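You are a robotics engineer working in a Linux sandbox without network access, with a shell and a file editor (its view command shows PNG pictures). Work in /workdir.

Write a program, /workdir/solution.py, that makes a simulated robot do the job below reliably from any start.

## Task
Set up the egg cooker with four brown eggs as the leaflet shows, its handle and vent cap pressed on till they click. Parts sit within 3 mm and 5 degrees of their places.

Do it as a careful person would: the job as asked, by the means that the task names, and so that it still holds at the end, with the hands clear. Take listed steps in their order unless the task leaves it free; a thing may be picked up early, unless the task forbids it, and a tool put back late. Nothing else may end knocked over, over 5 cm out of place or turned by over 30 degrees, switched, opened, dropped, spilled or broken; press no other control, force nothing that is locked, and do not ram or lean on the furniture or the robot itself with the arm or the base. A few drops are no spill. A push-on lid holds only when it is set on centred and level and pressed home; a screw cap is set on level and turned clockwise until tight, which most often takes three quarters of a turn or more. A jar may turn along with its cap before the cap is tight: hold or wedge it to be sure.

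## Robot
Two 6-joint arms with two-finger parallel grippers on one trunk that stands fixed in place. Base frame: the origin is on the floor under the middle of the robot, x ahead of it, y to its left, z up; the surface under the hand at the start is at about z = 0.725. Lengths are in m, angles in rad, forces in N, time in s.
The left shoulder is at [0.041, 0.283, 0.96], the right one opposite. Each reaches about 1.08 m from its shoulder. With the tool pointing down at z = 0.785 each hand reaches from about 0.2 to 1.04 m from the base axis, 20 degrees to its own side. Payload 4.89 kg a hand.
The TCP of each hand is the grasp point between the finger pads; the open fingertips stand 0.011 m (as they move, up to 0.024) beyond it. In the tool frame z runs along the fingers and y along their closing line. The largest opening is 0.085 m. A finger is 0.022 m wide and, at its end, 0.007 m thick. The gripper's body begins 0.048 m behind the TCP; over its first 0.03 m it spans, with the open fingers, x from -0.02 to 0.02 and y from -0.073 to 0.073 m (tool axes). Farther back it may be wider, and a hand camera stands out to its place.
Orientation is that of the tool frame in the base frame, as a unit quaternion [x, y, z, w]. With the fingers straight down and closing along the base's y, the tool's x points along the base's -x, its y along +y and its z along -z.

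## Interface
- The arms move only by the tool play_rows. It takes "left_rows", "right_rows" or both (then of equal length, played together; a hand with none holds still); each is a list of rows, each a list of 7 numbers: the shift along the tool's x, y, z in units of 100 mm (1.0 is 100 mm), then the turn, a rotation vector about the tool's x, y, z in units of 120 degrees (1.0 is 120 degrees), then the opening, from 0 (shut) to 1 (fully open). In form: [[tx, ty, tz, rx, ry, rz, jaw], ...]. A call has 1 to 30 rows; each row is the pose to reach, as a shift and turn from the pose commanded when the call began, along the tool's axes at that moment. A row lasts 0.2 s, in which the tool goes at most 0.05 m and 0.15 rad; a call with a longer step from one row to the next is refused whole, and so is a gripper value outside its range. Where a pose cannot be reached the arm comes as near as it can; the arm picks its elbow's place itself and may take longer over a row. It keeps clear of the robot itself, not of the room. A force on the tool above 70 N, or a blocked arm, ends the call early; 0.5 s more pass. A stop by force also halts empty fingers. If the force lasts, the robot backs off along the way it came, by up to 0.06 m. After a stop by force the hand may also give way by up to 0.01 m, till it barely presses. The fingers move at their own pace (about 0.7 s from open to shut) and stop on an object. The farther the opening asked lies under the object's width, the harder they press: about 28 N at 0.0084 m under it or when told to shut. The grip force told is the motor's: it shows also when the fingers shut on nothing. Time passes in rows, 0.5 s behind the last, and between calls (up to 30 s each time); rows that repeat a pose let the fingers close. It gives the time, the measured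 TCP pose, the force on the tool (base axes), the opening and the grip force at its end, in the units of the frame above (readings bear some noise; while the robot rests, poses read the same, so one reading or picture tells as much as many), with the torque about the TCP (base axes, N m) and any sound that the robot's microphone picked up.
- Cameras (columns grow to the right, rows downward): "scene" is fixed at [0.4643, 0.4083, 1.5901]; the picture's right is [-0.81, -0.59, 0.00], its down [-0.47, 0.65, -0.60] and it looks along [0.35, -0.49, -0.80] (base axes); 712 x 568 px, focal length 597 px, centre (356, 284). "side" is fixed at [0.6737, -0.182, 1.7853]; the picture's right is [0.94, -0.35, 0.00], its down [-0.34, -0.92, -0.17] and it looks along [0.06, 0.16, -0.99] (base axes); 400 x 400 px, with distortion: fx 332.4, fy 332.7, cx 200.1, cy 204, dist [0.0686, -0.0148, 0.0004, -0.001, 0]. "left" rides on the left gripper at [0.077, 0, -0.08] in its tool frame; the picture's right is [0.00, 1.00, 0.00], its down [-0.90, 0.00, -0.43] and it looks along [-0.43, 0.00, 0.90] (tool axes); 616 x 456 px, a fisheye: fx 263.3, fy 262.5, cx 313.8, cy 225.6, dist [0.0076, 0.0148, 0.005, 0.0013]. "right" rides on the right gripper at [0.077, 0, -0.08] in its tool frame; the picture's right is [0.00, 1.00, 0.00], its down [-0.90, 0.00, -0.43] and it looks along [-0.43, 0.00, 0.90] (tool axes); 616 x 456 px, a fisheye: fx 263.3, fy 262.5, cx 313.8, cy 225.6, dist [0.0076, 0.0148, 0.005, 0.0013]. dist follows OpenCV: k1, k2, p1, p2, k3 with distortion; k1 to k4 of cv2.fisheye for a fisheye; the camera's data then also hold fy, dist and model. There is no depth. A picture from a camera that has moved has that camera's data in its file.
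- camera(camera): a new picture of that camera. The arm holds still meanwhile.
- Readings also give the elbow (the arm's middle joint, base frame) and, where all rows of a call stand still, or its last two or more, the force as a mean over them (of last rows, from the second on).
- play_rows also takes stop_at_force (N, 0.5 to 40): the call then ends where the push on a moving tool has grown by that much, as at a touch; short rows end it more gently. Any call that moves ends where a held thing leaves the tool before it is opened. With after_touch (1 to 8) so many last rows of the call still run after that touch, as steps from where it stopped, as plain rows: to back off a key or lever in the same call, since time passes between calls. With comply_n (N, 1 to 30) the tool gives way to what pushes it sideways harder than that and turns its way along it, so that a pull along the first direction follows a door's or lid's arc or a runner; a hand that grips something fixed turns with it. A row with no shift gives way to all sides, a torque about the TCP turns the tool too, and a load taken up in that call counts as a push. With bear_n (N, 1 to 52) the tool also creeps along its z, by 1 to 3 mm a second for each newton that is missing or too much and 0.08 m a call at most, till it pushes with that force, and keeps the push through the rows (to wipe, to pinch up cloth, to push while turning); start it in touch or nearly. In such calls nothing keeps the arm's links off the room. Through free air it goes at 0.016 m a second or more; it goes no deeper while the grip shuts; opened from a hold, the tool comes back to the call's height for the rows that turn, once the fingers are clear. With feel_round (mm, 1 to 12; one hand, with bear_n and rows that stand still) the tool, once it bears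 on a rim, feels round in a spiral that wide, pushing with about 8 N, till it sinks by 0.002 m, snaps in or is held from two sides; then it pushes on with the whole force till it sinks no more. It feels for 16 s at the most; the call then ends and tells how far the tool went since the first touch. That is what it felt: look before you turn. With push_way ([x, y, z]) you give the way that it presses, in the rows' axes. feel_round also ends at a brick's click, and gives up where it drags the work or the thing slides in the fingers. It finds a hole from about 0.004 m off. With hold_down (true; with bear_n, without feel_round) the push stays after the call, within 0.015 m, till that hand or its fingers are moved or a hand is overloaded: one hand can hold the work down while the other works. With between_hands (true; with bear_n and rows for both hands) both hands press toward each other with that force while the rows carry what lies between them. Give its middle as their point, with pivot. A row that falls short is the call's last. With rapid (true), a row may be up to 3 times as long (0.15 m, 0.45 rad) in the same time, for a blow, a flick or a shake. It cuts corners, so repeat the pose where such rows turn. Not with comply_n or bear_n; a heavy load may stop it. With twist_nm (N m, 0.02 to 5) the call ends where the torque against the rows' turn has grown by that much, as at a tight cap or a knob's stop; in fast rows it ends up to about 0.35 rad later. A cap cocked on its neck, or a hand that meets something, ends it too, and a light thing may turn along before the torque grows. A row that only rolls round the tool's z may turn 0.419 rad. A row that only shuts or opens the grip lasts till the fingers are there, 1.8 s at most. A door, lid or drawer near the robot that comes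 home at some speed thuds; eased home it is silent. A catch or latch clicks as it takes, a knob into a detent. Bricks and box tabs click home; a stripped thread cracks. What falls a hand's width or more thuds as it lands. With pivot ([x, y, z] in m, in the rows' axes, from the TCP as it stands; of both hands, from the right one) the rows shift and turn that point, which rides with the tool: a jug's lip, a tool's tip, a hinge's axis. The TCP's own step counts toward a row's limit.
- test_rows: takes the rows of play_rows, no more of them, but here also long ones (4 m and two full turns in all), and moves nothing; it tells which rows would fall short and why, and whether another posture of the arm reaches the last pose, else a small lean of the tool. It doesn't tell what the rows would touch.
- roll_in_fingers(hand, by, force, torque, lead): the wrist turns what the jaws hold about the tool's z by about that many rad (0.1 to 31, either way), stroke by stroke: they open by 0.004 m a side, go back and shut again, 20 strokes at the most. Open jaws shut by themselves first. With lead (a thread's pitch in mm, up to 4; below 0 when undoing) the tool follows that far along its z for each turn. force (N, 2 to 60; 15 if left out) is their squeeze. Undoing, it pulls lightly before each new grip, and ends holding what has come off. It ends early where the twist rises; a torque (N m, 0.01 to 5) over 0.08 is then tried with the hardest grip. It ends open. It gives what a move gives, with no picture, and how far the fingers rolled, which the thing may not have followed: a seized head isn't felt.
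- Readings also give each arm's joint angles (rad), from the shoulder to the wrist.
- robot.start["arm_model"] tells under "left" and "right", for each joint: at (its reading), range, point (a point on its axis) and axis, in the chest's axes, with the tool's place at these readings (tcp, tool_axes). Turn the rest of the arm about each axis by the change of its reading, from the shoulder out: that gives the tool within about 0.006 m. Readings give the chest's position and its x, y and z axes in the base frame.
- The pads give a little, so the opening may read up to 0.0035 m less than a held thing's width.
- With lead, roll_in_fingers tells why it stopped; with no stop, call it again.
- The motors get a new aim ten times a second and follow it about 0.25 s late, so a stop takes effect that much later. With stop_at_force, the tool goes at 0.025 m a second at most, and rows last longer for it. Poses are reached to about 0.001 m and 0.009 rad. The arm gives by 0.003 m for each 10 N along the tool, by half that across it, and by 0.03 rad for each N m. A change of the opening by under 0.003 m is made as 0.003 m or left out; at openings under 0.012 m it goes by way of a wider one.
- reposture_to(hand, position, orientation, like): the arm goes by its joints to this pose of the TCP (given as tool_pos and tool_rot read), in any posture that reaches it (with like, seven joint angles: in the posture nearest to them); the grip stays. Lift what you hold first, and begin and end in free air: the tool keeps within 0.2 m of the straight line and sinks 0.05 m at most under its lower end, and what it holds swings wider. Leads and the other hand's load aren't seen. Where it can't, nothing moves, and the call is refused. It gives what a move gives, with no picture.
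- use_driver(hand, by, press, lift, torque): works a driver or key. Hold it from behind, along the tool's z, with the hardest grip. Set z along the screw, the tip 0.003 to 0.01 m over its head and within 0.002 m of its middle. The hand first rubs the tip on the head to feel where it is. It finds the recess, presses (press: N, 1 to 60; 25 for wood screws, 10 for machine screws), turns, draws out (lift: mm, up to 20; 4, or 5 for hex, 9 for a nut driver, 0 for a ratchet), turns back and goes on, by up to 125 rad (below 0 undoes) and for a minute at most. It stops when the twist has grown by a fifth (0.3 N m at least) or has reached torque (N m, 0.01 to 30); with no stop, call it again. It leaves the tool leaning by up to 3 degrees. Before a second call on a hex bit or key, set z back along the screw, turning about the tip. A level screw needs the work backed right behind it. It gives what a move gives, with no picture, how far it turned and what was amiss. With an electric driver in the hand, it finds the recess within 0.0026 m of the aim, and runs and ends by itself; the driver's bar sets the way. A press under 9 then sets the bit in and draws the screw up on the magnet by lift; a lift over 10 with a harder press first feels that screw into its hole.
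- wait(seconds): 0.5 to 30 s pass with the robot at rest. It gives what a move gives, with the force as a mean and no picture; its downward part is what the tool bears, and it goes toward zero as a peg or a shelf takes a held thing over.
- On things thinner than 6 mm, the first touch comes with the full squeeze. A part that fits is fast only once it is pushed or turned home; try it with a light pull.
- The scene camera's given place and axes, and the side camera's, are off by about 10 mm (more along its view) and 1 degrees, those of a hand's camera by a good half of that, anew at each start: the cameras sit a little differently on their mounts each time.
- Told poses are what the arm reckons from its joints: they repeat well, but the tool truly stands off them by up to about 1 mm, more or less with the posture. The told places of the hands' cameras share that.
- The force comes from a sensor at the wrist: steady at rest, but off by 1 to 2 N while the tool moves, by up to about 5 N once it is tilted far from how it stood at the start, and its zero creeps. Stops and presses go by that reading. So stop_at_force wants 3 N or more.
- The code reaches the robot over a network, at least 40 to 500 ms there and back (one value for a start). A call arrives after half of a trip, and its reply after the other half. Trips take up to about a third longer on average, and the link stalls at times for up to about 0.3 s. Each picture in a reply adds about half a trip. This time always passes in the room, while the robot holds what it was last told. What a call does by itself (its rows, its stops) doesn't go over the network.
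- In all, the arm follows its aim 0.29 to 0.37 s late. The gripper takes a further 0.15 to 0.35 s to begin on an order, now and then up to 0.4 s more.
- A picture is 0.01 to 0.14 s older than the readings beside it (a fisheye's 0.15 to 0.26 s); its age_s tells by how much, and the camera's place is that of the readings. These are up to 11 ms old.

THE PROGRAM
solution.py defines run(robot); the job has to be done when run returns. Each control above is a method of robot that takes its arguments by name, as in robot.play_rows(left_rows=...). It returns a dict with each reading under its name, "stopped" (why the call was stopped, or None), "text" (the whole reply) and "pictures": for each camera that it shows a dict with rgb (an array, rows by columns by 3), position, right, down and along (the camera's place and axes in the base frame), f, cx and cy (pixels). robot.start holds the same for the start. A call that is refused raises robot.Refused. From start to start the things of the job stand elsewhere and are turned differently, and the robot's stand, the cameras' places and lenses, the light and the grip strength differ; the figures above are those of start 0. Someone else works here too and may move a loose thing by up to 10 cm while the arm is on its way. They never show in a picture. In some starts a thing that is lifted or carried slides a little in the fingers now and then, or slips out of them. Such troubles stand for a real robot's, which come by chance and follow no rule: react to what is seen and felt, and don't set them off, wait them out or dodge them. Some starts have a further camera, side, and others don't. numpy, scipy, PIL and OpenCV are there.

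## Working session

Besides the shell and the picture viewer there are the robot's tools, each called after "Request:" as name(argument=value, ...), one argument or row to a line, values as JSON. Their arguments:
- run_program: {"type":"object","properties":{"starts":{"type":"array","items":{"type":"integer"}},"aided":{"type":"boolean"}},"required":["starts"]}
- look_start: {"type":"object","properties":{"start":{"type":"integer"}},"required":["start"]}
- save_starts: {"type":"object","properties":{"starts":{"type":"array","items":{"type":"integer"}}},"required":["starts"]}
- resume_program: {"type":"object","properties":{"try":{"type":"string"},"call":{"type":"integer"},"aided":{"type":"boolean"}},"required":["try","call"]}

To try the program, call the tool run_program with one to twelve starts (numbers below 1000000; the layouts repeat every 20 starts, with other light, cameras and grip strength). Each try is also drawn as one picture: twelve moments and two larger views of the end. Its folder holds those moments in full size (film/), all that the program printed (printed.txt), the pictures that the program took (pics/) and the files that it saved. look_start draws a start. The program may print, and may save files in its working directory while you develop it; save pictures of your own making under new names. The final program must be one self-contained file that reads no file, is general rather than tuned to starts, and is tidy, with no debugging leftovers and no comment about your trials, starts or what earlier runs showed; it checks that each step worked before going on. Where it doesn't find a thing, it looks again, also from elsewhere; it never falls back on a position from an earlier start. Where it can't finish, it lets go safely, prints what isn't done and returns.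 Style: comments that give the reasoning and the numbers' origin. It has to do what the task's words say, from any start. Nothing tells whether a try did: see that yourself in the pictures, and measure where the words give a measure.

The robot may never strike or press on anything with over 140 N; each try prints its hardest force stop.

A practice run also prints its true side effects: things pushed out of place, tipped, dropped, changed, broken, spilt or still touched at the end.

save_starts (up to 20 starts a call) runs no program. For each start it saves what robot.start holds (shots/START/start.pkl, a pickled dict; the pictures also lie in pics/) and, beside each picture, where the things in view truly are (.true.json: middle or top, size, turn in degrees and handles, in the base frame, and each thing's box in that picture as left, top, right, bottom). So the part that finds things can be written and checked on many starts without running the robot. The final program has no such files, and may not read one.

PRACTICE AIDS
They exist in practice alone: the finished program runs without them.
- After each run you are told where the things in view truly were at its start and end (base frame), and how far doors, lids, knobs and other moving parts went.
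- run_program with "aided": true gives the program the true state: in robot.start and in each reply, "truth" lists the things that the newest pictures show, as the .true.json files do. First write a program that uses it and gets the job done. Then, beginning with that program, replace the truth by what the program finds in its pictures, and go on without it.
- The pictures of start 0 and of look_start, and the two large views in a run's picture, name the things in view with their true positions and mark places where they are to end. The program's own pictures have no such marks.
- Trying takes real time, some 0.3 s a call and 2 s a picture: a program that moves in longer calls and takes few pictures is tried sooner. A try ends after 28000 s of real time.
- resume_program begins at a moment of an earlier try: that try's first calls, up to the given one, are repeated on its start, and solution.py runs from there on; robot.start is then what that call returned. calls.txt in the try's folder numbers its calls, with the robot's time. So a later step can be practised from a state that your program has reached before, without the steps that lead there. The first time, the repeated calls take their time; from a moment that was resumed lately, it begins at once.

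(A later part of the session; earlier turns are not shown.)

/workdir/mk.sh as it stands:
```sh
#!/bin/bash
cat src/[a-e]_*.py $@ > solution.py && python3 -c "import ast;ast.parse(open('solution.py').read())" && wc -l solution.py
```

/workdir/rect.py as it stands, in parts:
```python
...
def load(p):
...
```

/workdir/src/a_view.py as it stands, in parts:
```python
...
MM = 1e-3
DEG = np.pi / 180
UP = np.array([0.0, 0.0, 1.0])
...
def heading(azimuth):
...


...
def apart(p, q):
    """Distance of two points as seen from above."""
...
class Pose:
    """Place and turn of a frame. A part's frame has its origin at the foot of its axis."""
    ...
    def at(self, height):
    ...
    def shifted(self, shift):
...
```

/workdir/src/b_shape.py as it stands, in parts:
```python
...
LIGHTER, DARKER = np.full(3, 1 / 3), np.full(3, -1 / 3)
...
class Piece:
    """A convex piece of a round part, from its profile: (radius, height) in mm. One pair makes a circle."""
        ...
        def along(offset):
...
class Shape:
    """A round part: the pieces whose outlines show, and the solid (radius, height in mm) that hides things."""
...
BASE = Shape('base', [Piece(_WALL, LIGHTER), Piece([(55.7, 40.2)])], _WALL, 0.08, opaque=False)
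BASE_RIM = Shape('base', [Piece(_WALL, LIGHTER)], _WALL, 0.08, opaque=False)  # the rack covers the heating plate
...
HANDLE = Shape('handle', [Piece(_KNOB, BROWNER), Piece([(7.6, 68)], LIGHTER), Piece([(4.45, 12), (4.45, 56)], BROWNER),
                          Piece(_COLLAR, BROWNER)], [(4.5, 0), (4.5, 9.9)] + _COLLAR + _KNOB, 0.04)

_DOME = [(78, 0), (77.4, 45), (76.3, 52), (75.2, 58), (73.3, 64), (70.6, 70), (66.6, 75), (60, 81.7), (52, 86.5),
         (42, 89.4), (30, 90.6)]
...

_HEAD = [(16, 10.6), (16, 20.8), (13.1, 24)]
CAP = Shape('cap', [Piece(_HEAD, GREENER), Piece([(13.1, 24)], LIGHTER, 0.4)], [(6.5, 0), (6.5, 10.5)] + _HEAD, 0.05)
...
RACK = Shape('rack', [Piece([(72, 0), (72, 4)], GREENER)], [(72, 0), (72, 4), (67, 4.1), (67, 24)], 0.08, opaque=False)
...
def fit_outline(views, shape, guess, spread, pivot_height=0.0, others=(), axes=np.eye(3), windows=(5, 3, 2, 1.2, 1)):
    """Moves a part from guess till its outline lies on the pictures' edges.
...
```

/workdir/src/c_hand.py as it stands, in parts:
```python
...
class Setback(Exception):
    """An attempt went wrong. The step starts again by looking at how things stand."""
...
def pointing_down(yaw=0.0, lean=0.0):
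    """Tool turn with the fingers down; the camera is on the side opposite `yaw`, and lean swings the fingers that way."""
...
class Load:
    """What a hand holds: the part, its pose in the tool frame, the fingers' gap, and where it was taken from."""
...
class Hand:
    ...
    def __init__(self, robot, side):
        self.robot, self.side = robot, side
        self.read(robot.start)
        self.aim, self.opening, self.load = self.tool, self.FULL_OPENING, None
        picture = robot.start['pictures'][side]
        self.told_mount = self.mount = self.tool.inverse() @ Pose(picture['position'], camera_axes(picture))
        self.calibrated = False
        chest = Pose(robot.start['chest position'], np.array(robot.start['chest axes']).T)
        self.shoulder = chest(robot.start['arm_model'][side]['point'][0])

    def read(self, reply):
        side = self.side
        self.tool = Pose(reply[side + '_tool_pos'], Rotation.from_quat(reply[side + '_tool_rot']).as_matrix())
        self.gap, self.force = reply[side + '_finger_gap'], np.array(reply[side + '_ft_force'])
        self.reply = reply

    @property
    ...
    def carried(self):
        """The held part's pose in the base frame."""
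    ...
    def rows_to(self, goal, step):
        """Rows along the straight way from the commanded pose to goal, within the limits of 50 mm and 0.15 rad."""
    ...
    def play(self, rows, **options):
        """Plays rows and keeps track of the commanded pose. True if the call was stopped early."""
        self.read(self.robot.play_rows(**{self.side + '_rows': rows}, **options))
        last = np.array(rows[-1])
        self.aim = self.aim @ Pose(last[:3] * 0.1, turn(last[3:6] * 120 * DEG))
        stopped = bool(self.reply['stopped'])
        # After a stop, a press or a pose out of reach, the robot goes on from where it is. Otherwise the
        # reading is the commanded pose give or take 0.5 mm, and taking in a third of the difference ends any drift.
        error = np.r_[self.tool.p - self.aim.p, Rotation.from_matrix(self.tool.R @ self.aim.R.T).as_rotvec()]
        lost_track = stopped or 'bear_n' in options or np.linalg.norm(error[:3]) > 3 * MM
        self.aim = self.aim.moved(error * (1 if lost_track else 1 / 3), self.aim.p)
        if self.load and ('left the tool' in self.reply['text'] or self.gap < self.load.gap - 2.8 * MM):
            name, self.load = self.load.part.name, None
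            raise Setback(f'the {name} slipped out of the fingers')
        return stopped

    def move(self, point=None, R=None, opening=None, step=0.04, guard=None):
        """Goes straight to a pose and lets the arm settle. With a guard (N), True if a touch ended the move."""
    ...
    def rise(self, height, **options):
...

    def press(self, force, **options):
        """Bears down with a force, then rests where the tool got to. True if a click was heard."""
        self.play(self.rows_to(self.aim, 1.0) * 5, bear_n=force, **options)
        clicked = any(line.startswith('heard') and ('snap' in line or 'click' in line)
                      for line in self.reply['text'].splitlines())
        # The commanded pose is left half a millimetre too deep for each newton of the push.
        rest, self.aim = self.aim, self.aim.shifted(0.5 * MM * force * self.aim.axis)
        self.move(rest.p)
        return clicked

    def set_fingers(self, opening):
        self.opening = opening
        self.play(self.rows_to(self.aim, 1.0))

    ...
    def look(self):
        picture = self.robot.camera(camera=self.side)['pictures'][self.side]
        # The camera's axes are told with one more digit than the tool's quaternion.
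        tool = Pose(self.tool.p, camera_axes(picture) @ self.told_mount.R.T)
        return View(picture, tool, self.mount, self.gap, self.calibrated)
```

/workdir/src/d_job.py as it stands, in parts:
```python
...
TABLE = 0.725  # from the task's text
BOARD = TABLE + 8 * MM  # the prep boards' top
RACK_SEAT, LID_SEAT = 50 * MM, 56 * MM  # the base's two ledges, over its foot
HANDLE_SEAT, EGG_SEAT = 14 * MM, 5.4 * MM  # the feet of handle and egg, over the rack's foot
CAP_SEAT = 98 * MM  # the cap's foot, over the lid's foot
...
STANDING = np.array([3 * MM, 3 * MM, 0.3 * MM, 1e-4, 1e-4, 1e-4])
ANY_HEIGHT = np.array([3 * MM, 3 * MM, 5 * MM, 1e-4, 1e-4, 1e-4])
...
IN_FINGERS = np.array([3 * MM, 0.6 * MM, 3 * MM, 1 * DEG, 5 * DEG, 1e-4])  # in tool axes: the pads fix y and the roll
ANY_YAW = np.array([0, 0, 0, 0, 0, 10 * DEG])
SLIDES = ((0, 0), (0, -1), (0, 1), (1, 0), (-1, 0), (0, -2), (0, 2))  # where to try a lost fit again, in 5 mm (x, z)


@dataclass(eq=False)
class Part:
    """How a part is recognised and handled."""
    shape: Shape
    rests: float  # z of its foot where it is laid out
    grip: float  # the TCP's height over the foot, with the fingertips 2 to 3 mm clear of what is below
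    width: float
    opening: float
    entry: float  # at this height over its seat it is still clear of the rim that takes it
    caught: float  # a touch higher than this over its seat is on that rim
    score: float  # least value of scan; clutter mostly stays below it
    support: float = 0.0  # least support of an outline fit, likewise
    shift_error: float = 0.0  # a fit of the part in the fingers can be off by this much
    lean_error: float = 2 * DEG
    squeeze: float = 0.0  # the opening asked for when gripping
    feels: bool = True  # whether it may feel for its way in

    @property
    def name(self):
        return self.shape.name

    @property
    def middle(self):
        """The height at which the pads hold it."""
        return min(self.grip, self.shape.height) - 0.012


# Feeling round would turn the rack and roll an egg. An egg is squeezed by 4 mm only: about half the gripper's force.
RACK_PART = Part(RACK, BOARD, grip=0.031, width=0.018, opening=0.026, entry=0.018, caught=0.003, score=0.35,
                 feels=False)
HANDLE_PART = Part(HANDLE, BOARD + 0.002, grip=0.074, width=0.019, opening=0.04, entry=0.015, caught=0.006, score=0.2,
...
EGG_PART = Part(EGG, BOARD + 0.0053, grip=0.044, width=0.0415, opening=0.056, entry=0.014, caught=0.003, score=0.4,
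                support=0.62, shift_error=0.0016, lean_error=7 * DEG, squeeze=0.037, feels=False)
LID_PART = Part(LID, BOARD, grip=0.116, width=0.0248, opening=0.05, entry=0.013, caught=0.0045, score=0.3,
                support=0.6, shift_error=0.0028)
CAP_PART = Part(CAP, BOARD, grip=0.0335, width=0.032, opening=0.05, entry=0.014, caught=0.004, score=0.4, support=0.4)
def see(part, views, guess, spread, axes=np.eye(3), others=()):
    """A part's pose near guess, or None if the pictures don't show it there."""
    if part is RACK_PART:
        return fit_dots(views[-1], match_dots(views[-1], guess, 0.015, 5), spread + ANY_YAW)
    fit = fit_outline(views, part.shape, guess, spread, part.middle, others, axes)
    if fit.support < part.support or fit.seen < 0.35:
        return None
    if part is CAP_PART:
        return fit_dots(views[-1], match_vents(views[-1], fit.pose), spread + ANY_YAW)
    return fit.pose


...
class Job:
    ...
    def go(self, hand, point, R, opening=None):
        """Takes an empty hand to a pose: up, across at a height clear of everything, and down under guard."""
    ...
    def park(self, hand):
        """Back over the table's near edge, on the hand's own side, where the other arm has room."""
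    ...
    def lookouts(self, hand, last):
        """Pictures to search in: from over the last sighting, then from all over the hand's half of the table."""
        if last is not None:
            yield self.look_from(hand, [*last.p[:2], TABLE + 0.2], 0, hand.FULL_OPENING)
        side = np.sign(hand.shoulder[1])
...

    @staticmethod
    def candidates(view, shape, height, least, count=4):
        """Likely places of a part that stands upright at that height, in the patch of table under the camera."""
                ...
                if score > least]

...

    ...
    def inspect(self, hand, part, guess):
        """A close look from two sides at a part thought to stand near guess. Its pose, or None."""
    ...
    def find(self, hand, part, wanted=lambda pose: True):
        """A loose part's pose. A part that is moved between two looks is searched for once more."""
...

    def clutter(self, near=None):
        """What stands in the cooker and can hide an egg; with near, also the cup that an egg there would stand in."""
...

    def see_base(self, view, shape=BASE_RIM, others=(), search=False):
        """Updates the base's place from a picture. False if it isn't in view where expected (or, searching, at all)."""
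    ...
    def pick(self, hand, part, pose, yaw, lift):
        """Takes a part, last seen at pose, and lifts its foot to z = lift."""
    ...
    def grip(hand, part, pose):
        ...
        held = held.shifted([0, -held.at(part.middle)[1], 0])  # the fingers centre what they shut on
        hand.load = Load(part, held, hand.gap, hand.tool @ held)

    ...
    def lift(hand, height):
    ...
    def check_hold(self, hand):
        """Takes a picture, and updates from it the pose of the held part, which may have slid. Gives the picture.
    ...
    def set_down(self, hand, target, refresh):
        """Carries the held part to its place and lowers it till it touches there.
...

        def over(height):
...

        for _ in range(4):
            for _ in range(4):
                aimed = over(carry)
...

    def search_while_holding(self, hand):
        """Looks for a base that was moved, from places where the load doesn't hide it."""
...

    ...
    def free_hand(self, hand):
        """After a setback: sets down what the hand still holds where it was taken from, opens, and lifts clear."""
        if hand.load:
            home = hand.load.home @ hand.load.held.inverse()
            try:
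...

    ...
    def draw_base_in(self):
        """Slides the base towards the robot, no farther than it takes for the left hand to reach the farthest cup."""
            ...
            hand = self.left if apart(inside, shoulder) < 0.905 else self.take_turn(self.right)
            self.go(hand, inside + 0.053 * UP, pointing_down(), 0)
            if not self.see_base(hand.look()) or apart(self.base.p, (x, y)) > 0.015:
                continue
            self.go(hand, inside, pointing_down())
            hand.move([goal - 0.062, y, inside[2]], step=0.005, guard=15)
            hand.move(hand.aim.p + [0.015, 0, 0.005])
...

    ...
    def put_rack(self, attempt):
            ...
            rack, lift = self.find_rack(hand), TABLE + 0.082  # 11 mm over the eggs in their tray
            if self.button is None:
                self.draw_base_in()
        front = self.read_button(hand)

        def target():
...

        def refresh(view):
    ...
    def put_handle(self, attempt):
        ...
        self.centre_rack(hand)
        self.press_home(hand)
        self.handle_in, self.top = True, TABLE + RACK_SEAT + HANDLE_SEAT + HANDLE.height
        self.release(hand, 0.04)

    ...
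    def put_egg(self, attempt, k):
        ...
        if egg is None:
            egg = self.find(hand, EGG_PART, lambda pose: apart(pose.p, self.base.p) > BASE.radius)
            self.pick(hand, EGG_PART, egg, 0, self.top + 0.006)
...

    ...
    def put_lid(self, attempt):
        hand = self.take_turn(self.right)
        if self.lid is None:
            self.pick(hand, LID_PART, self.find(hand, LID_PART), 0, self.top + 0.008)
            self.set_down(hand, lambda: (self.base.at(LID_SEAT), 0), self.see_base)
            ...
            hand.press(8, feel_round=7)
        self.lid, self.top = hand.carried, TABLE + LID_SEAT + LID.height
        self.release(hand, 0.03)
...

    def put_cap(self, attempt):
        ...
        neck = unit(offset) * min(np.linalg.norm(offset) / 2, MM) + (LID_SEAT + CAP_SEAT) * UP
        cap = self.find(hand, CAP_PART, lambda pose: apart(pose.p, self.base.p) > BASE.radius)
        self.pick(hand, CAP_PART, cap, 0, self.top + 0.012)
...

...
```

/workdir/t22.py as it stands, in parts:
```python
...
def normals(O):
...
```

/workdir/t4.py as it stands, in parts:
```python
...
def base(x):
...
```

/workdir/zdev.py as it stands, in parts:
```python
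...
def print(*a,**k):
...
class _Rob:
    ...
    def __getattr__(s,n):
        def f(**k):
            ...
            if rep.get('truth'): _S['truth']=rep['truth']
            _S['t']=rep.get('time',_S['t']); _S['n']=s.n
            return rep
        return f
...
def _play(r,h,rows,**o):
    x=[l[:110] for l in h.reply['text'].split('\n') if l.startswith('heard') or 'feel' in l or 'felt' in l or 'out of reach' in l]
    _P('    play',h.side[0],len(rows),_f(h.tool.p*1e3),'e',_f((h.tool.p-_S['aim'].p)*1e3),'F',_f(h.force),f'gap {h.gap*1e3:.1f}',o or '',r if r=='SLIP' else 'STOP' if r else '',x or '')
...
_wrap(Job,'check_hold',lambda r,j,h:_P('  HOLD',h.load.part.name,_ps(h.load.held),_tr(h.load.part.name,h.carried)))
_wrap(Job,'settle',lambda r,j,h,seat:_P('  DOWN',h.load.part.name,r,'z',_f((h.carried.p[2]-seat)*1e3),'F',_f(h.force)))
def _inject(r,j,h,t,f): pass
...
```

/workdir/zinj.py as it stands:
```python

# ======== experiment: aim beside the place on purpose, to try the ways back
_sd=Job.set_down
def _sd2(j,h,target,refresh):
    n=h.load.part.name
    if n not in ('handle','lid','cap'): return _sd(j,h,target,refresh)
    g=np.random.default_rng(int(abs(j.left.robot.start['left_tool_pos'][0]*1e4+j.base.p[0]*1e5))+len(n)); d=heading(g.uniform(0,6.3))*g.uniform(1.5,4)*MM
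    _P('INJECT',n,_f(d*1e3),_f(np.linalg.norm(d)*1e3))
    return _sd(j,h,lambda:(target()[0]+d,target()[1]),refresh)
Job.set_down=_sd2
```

```bash
cd /workdir; cat > t23.py <<'E'
__name__='x'
exec(open('t22.py').read())
O=np.array([[79.8, 0.0], [79.1, 45.0], [78.2, 52.0], [77.0, 58.0], [74.6, 64.6], [71.2, 70.5], [67.1, 75.5], [60.2, 81.8], [52.0, 86.5], [42.0, 89.4], [30.0, 90.6]])
I=O-2*normals(O); sol=np.r_[O,_NECK]
def sh(wi,bore,top,nw=2): return Shape('lid',[Piece(O)]+([Piece(I,None,wi)] if wi else [])+[Piece(_NECK,None,nw)]+([Piece([bore],DARKER,nw)] if bore else [])+([Piece([(12.5,105.6)],None,top)] if top else []),sol,0.03,False)
C=[(1,(8.1,105.6),0),(0.6,(8.1,105.6),0),(0.6,(7.6,105.6),1),(0.6,(8.1,105.6),0,1)]
def multi(v,L,g,*a):
    f=fit_outline([v],L,g,*a); F=[f]
    for d in np.r_[np.eye(3),-np.eye(3)]*[2,2,3.5]*MM:
        F.append(fit_outline([v],L,f.pose.shifted(d),*a,windows=(1.5,1)))
    return max(F,key=lambda f:f.support)
def ev(c):
  L=sh(*c); out=str(c); t0=time.time()
  for kind in ('held','stand','seated'):
    E=[];sup=[]; g0=np.random.default_rng(0)
    for v,g,k,run,t in S:
        if k=='stand' and g.p[2]>0.74: k='seated'
        if k!=kind: continue
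        if kind=='held':
            f=multi(v,L,g.shifted(g0.normal(size=3)*[1e-3,3e-4,1.5e-3]),IN_FINGERS*[1,1,1,.01,.01,1],0.094,(),v.tool.R)
        else: f=multi(v,L,g.shifted(g0.normal(size=3)*[1.5e-3,1.5e-3,0]),ANY_HEIGHT,0.094)
        E.append((f.pose.p-g.p)*1e3); sup.append(f.support)
    E=np.array(E); out+=f'\n   {kind} {len(E)} mean {E.mean(0)} sd {E.std(0)} max {np.abs(E).max(0)} sup {np.percentile(sup,[0,10,50])}'
  return out+f' {(time.time()-t0)/len(S):.2f}s'
for c in C: print(ev(c))
E
python3 t23.py
```

```text
(1, (8.1, 105.6), 0)
   held 56 mean [-0.28  0.08  0.19] sd [0.67 0.41 1.05] max [2.18 1.63 3.71] sup [0.56 0.61 0.73]
   stand 83 mean [ 0.26 -0.16 -0.01] sd [0.53 0.86 0.75] max [1.61 4.29 5.6 ] sup [0.47 0.69 0.75]
   seated 25 mean [-0.16 -0.26 -0.05] sd [0.8  0.93 1.39] max [1.89 2.25 4.12] sup [0.55 0.6  0.7 ] 0.26s
(0.6, (8.1, 105.6), 0)
   held 56 mean [-0.05  0.07  0.04] sd [0.51 0.3  0.57] max [1.98 0.65 1.84] sup [0.55 0.67 0.76]
   stand 83 mean [ 0.33 -0.2  -0.17] sd [0.68 0.93 1.04] max [2.76 4.37 5.8 ] sup [0.46 0.69 0.77]
   seated 25 mean [ 0.13 -0.35 -0.35] sd [0.57 0.88 0.8 ] max [1.89 2.25 2.71] sup [0.54 0.65 0.74] 0.36s
(0.6, (7.6, 105.6), 1)
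   held 56 mean [-0.19  0.03  0.11] sd [0.61 0.28 0.62] max [2.22 0.59 1.59] sup [0.58 0.63 0.7 ]
   stand 83 mean [ 0.26 -0.18 -0.13] sd [0.54 0.89 0.66] max [1.63 4.3  4.1 ] sup [0.46 0.71 0.76]
   seated 25 mean [ 0.07 -0.24 -0.04] sd [0.54 0.75 1.22] max [1.6  1.55 3.73] sup [0.57 0.61 0.72] 0.43s
(0.6, (8.1, 105.6), 0, 1)
   held 56 mean [-0.07  0.11  0.1 ] sd [0.48 0.34 0.62] max [1.97 1.56 2.41] sup [0.57 0.68 0.77]
   stand 83 mean [ 0.36 -0.16 -0.2 ] sd [0.62 0.9  1.03] max [1.98 4.31 5.73] sup [0.48 0.66 0.74]
   seated 25 mean [ 0.05 -0.29 -0.48] sd [0.59 1.01 0.75] max [1.86 2.93 2.32] sup [0.61 0.65 0.74] 0.40s
```

```bash
cd /workdir; cat > t25.py <<'E'
__name__='x'
exec(open('t22.py').read())
A=[];B=[]
for v,g,k,run,t in S:
    if k!='held': continue
    b=Pose(g.p-(0.069)*UP); f=fit_outline([v],BASE_RIM,b,STANDING)
    (A if g.p[2]>0.84 else B).append(round(f.support,2)) if g.p[2]>0.84 or abs(g.p[2]-0.794)<0.003 else 0
print('false',sorted(A)); print('true',sorted(B))
E
python3 t25.py; for st in put_lid put_cap; do for r in runs/01[012]*; do awk "/STEP $st/{f=1} /STEP/&&!/STEP $st/{f=0} f" $r/trace.txt | grep 'fit base' | awk '{print $(NF>0?6:6)}'; done | sort | tr '\n' ' '; echo; done
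```

```text
false [0.31, 0.35, 0.38, 0.39, 0.43, 0.43, 0.45, 0.45, 0.45, 0.45, 0.45, 0.45, 0.46, 0.49, 0.5, 0.5, 0.54, 0.55, 0.56]
true [0.49, 0.49, 0.49, 0.49, 0.53, 0.58, 0.61, 0.66, 0.67, 0.69, 0.73, 0.73, 0.74, 0.78, 0.79]
0.49 0.50 0.54 0.55 0.56 0.57 0.60 0.61 0.68 0.69 0.71 0.71 0.73 0.73 0.73 0.74 0.74 0.74 0.75 0.76 0.76 0.77 0.77 0.78 0.78 0.78 0.78 0.79 0.79 0.80 0.80 0.84 0.85 0.86 0.86 0.86 0.86 0.86 0.86 0.87 0.87 0.87 0.87 0.87 0.87 0.87 0.88 0.88 0.88 0.88 0.89 0.89 0.90 0.91 0.91 0.92 0.94 0.94 0.94 0.94 0.95 0.95 0.97 
0.16 0.24 0.27 0.59 0.60 0.61 0.63 0.65 0.68 0.69 0.69 0.69 0.69 0.69 0.69 0.69 0.69 0.70 0.70 0.70 0.70 0.70 0.70 0.70 0.71 0.71 0.71 0.72 0.74 0.74 0.74 0.76 0.76 0.76 0.77 0.77 0.78 0.79 0.80 0.80 0.82 0.82 0.82 0.82 0.83 0.83 0.84 0.84 0.85 0.85 0.86 0.87 0.88 0.88 0.88 0.88 0.89 0.90 0.90 0.90 0.91 0.91 0.91 0.92 0.94 0.94 
```

```bash
cd /workdir; cat > zleaf.py <<'E'

def run(robot):
    j=Job(robot); j.park(j.right); h=j.left
    h.move([0.85,0.15,0.98],pointing_down(0,60*DEG))
    for y in (0.2,0.08,-0.04):
        h.move([1.0,y,0.93],pointing_down(0,65*DEG)); h.look()
E
./mk.sh zleaf.py; python3 - <<'E'
import json,glob
for f in sorted(glob.glob('shots/0/pics/*true.json'))+sorted(glob.glob('shots/0/*true.json')):
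    d=json.load(open(f)); d=d if isinstance(d,list) else d.get('things',d)
    print(f,[ (t['name'],t['centre']) for t in d if 'leaf' in t['name']] if isinstance(d,list) else d.keys())
E
```

```text
1264 solution.py
shots/0/pics/000_left.true.json []
shots/0/pics/000_right.true.json []
shots/0/pics/000_scene.true.json []
shots/0/pics/000_side.true.json []
```

View /workdir/start0/pics/000_side.png

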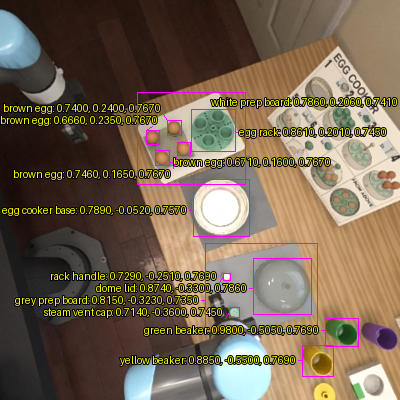

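```bash
cd /workdir; sed -i 's/(0.2,0.08,-0.04)/(0.08,0.0,-0.08)/; s/\[1.0,y,0.93\]/[0.99,y,0.92]/' zleaf.py; ./mk.sh zleaf.py
```

```text
1264 solution.py
```

Request:
run_program(
  starts=[0],
  aided=true,
)

```text
start 0: the program ran to its end; ended at 10 s after 8 calls; force stops 0; side effects: none; picture: runs/013_start0/film.png
truly, at the start (base frame, m): egg cooker base middle [0.789, -0.052, 0.757], turned -69.0 degrees; egg rack middle [0.861, 0.201, 0.745], turned -86.0 degrees; brown egg middle [0.666, 0.235, 0.767], turned -86.0 degrees; brown egg middle [0.74, 0.24, 0.767], turned -86.0 degrees; brown egg middle [0.671, 0.16, 0.767], turned -86.0 degrees; brown egg middle [0.746, 0.165, 0.767], turned -86.0 degrees; dome lid middle [0.874, -0.33, 0.786], turned -98.0 degrees; rack handle middle [0.729, -0.251, 0.769], turned -98.0 degrees; steam vent cap middle [0.714, -0.36, 0.745], turned -98.0 degrees; grey prep board middle [0.815, -0.323, 0.735], turned -98.0 degrees; white prep board middle [0.786, 0.206, 0.741], turned -86.0 degrees; yellow beaker middle [0.885, -0.55, 0.769], turned -90.0 degrees; green beaker middle [0.98, -0.505, 0.769], turned -90.0 degrees
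truly, at the end (base frame, m): egg cooker base middle [0.789, -0.052, 0.757], turned -69.0 degrees; egg rack middle [0.861, 0.201, 0.745], turned -86.0 degrees; brown egg middle [0.666, 0.235, 0.767], turned -86.0 degrees; brown egg middle [0.74, 0.24, 0.767], turned -86.0 degrees; brown egg middle [0.671, 0.16, 0.767], turned -86.0 degrees; brown egg middle [0.746, 0.165, 0.767], turned -86.0 degrees; dome lid middle [0.874, -0.33, 0.786], turned -98.0 degrees; rack handle middle [0.729, -0.251, 0.769], turned -98.0 degrees; steam vent cap middle [0.714, -0.36, 0.745], turned -98.0 degrees; egg cooker leaflet middle [1.179, -0.01, 0.858], turned -80.0 degrees; grey prep board middle [0.815, -0.323, 0.735], turned -98.0 degrees; white prep board middle [0.786, 0.206, 0.741], turned -86.0 degrees; yellow beaker middle [0.885, -0.55, 0.769], turned -90.0 degrees
```

```bash
cd /workdir; ls runs/013_start0/pics | head -20; python3 - <<'E'
import cv2,glob
f=sorted([f for f in glob.glob('runs/013_start0/pics/*left.png') if '/000_' not in f])[1]
im=cv2.imread(f); im=cv2.rotate(im,cv2.ROTATE_180); cv2.imwrite('v/a.png',cv2.resize(im,None,fx=2.2,fy=2.2,interpolation=cv2.INTER_CUBIC))
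E
```

```text
000_left.json
000_left.png
000_right.json
000_right.png
000_scene.json
000_scene.png
000_side.json
000_side.png
005_left.json
005_left.png
007_left.json
007_left.png
009_left.json
009_left.png
```

View /workdir/v/a.png

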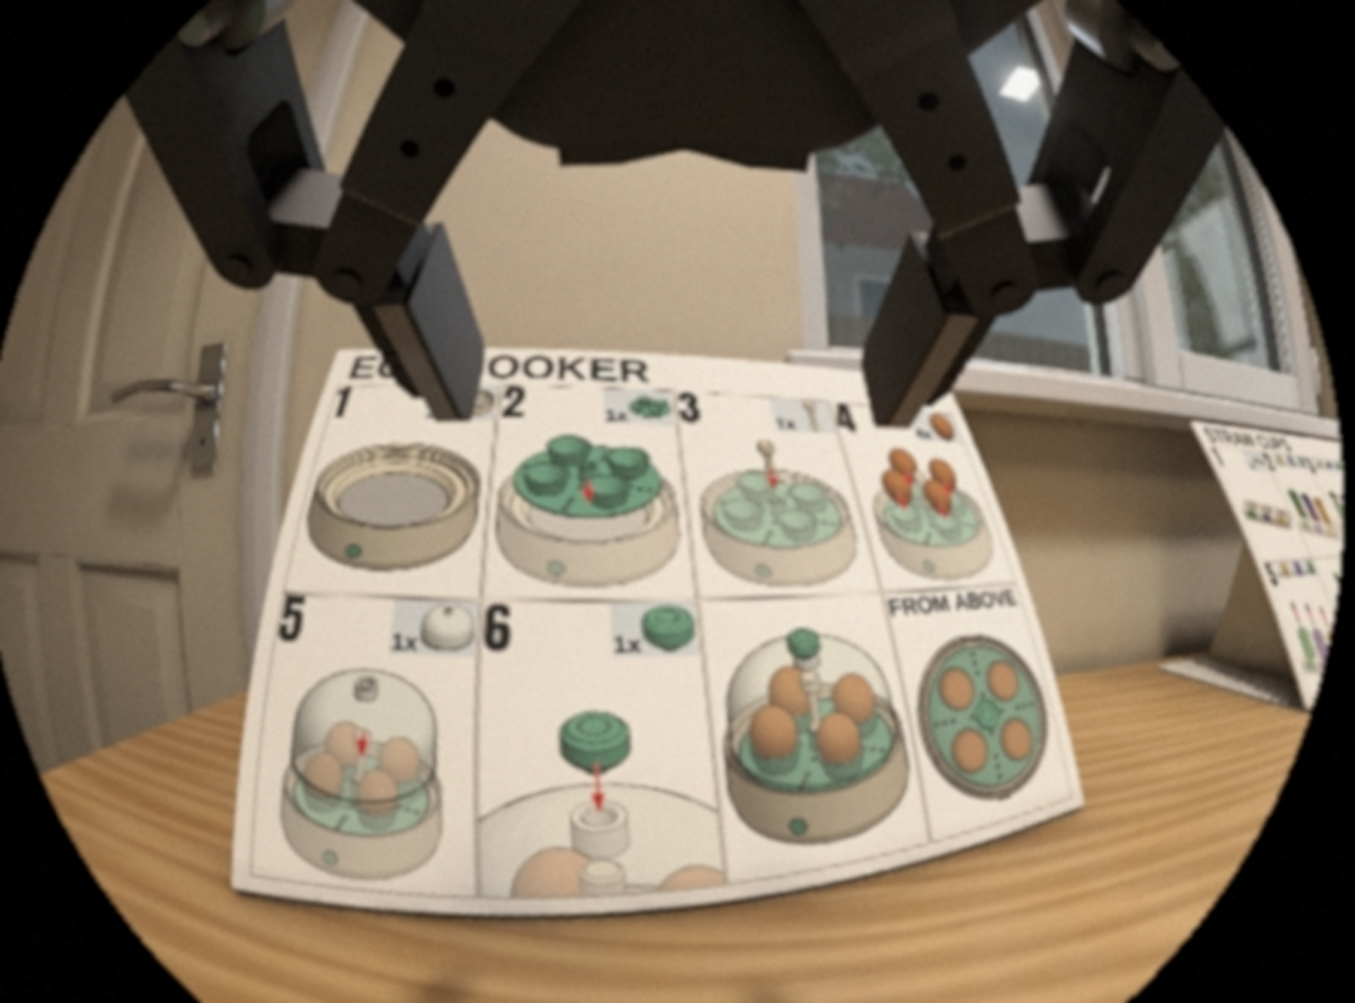

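```bash
cd /workdir; python3 - <<'E'
import cv2,glob,numpy as np
im=cv2.rotate(cv2.imread('runs/013_start0/pics/009_left.png'),cv2.ROTATE_180); c=im[165:385,225:445]
cv2.imwrite('v/a.png',cv2.resize(c,None,fx=4.5,fy=4.5,interpolation=cv2.INTER_CUBIC))
E
```

```text
(no output)
```

View /workdir/v/a.png

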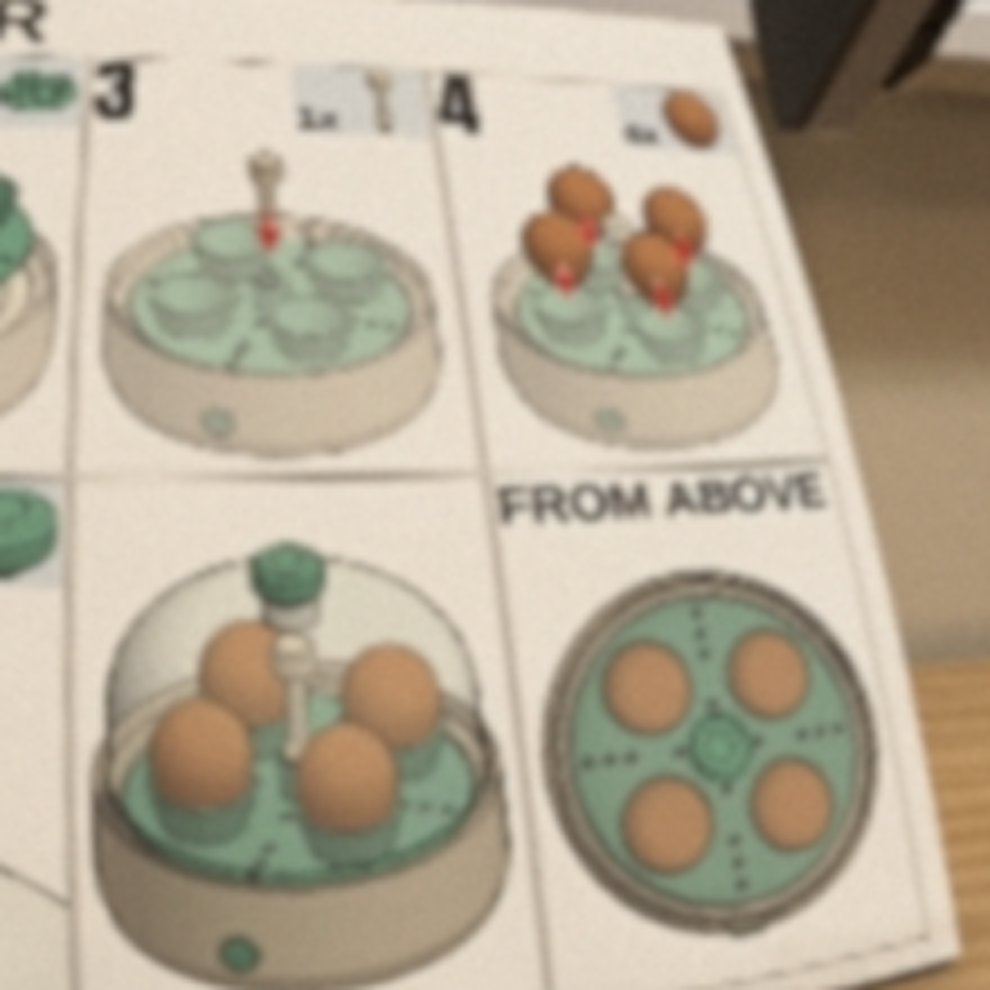

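```bash
cd /workdir; cat > ed.py <<'E'
def sub(f,a,b):
    s=open('src/'+f).read(); assert s.count(a)==1,(f,s.count(a),a[:70]); open('src/'+f,'w').write(s.replace(a,b))
def between(f,a,z,b):
    s=open('src/'+f).read(); assert s.count(a)==1,(f,s.count(a),a[:70]); i=s.index(a); j=s.index(z,i+len(a)); open('src/'+f,'w').write(s[:i]+b+s[j:])
E
cat > e1.py <<'E'
from ed import *
between('b_shape.py','_DOME = [','_HEAD = [','''# The lid is clear, so both faces of its 2 mm wall make an edge.
_DOME = [(79.8, 0), (79.1, 45), (78.2, 52), (77, 58), (74.6, 64.6), (71.2, 70.5), (67.1, 75.5), (60.2, 81.8),
         (52, 86.5), (42, 89.4), (30, 90.6)]
_INSIDE = [(77.8, 0), (77.1, 45), (76.2, 51.7), (75.1, 57.5), (72.8, 63.8), (69.6, 69.4), (65.7, 74.1), (59, 80.2),
           (51.2, 84.7), (41.6, 87.4), (29.8, 88.6)]
_NECK = [(12.5, 90.7), (12.5, 105.6)]
LID = Shape('lid', [Piece(_DOME), Piece(_INSIDE, None, 0.6), Piece(_NECK, None, 2), Piece([(8.1, 105.6)], DARKER, 2)],
            _DOME + _NECK, 0.03, opaque=False)

''')
sub('d_job.py','''    if fit.support < part.support or fit.seen < 0.35:
''','''    if part is LID_PART:  # the wall's two faces are easily mistaken for each other, so nearby places are tried too
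        nudges = 0.7 * np.r_[(axes * spread[:3]).T, -(axes * spread[:3]).T]
        fit = max([fit] + [fit_outline(views, LID, fit.pose.shifted(nudge), spread, part.middle, others, axes, (1.5, 1))
                           for nudge in nudges], key=lambda trial: trial.support)
    if fit.support < part.support or fit.seen < 0.35:
''')
sub('d_job.py','support=0.6, shift_error=0.0028)','support=0.58, shift_error=0.0018)')
sub('d_job.py','''    feels: bool = True  # whether it may feel for its way in
''','')
sub('d_job.py','''# Feeling round would turn the rack and roll an egg. An egg is squeezed by 4 mm only: about half the gripper's force.
RACK_PART = Part(RACK, BOARD, grip=0.031, width=0.018, opening=0.026, entry=0.018, caught=0.003, score=0.35,
                 feels=False)''','''# An egg is squeezed by 4 mm only: about half the gripper's force.
RACK_PART = Part(RACK, BOARD, grip=0.031, width=0.018, opening=0.026, entry=0.018, caught=0.003, score=0.35)''')
sub('d_job.py',', squeeze=0.037, feels=False)',', squeeze=0.037)')
sub('d_job.py','''in 5 mm (x, z)
''','''in 5 mm (x, z)

# Where a part is tried in turn if it meets the rim: the fits have 1 to 1.5 mm of play, so the tries lie 1.4 mm apart.
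PROBES = [[np.zeros(3)], [np.zeros(3)] + [1.4 * MM * heading(k * 60 * DEG) for k in (0, 3, 1, 4, 2, 5)],
          [2.7 * MM * heading(k * 30 * DEG) for k in (0, 6, 3, 9, 1, 7, 4, 10, 2, 8, 5, 11)], [np.zeros(3)]]
''')
between('d_job.py','''        for _ in range(4):
            for _ in range(4):''','    def search_while_holding','''        def goes_in(offset):
            """A light touch, so that nothing is dragged along. True if the part gets down to its seat."""
            point, R = over(seat + part.entry - 3 * MM)
            hand.rise(point[2])
            hand.move(point + offset, R)
            touched = hand.move(over(seat - 5 * MM)[0] + offset, step=0.002, guard=3.5)
            self.check_hold(hand)
            return (touched or hand.clicked) and hand.carried.p[2] < seat + part.caught

        for offsets in PROBES:
            for _ in range(4):
                aimed = over(carry)
                hand.move(*aimed, step=0.03)
                if not refresh(self.check_hold(hand)):
                    self.search_while_holding(hand)
                elif apart(over(carry)[0], aimed[0]) < 0.01:
                    break
            else:
                raise Setback(f"the {part.name}'s place isn't to be seen")
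            before, seat = target()[0], target()[0][2]
            if apart(over(carry)[0], hand.aim.p) > 2 * MM:
                hand.move(*over(carry))
            if not hand.move(*over(seat + part.entry), step=0.01, guard=4):
                refresh(self.check_hold(hand))  # from this close the load may hide its place: then the last look counts
                if apart(target()[0], before) < 3 * MM and any(map(goes_in, offsets)):
                    return
            if hand.clicked:  # it is fast, so it must not be lifted
                return
            self.lift(hand, carry)
        raise Setback(f"the {part.name} doesn't go into its place")

''')
between('d_job.py','''    @staticmethod
    def press_home''','''    @staticmethod
    def release''','''    def press_home(self, hand, seat):
        """Presses straight down, harder each time, till the click is heard. Push fits take 6 to 30 N."""
        for force in (14, 22, 30, 36):
            if not hand.clicked:
                hand.press(force)
        if not hand.clicked:
            self.check_hold(hand)
            if hand.carried.p[2] > seat + hand.load.part.caught:
                raise Setback(f"the {hand.load.part.name} didn't click")
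            print(f'No click was heard, but the {hand.load.part.name} is down on its seat.')

''')
sub('d_job.py','''        self.press_home(hand)
        self.handle_in''','''        self.press_home(hand, TABLE + RACK_SEAT + HANDLE_SEAT)
        self.handle_in''')
sub('d_job.py','''        self.press_home(hand)
        self.top = TABLE''','''        self.press_home(hand, TABLE + LID_SEAT + CAP_SEAT)
        self.top = TABLE''')
sub('d_job.py','''        hand.load = Load(part, held, hand.gap, hand.tool @ held)''','''        hand.load, hand.clicked = Load(part, held, hand.gap, hand.tool @ held), False''')
sub('d_job.py','''        if hand.load:
            home =''','''        if hand.load and not hand.clicked:
            home =''')
sub('d_job.py','''            self.go(hand, inside + 0.053 * UP, pointing_down(), 0)
            if not self.see_base(hand.look()) or apart(self.base.p, (x, y)) > 0.015:
                continue
            self.go(hand, inside, pointing_down())
''','''            self.go(hand, inside, pointing_down(), 0)
''')
sub('d_job.py','''            if self.button is None:
                self.draw_base_in()
''','''            self.draw_base_in()
''')
between('d_job.py','''        if self.lid is None:
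''','''        self.lid, self.top =''','''        lid = self.lid and self.inspect(hand, LID_PART, self.lid)
        lid = lid or self.find(hand, LID_PART, self.is_loose)
        self.pick(hand, LID_PART, lid, 0, TABLE + RACK_SEAT + HANDLE_SEAT + HANDLE.height + 0.008)
        self.set_down(hand, lambda: (self.base.at(LID_SEAT), 0), self.see_base)
''')
sub('d_job.py','''self.find(hand, CAP_PART, lambda pose: apart(pose.p, self.base.p) > BASE.radius)''','self.find(hand, CAP_PART, self.is_loose)')
sub('d_job.py','''self.find(hand, EGG_PART, lambda pose: apart(pose.p, self.base.p) > BASE.radius)''','self.find(hand, EGG_PART, self.is_loose)')
sub('d_job.py','''    def clutter(self''','''    def is_loose(self, pose):
        return apart(pose.p, self.base.p) > BASE.radius

    def clutter(self''')
between('c_hand.py','    def press(','    def set_fingers','''    def press(self, force):
        """Bears down with a force, then rests where the tool got to."""
        self.play(self.rows_to(self.aim, 1.0) * 5, bear_n=force)
        # The commanded pose is left half a millimetre too deep for each newton of the push.
        rest, self.aim = self.aim, self.aim.shifted(0.5 * MM * force * self.aim.axis)
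        self.move(rest.p)

''')
sub('c_hand.py','''        self.reply = reply
''','''
    def call(self, control, **arguments):
        """One call of the robot. A click may come with any reply, so each is listened to."""
        reply = control(**arguments)
        heard = ' '.join(line for line in reply['text'].splitlines() if line.startswith('heard'))
        self.clicked = (self.clicked or 'snap' in heard or 'click' in heard) and 'pop' not in heard
        return reply
''')
sub('c_hand.py','''        self.read(self.robot.play_rows(**{self.side + '_rows': rows}, **options))
''','''        reply = self.call(self.robot.play_rows, **{self.side + '_rows': rows}, **options)
        self.read(reply)
''')
sub('c_hand.py',"bool(self.reply['stopped'])","bool(reply['stopped'])")
sub('c_hand.py',"in self.reply['text'] or","in reply['text'] or")
sub('c_hand.py',"self.robot.camera(camera=self.side)","self.call(self.robot.camera, camera=self.side)")
sub('c_hand.py',"        self.calibrated = False\n","        self.calibrated = self.clicked = False\n")
E
python3 e1.py; python3 - <<'E'
s=open('zdev.py').read()
s=s.replace("_S['n']=s.n\n","_S['n']=s.n; _S['text']=rep['text']\n").replace("h.reply['text']","_S['text']")
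s='\n'.join(l for l in s.split('\n') if "'settle'" not in l and '_inject' not in l)
open('zdev.py','w').write(s)
E
./mk.sh zdev.py zinj.py; python3 -c "import solution"; rm -f trace.txt
```

```text
1351 solution.py
```

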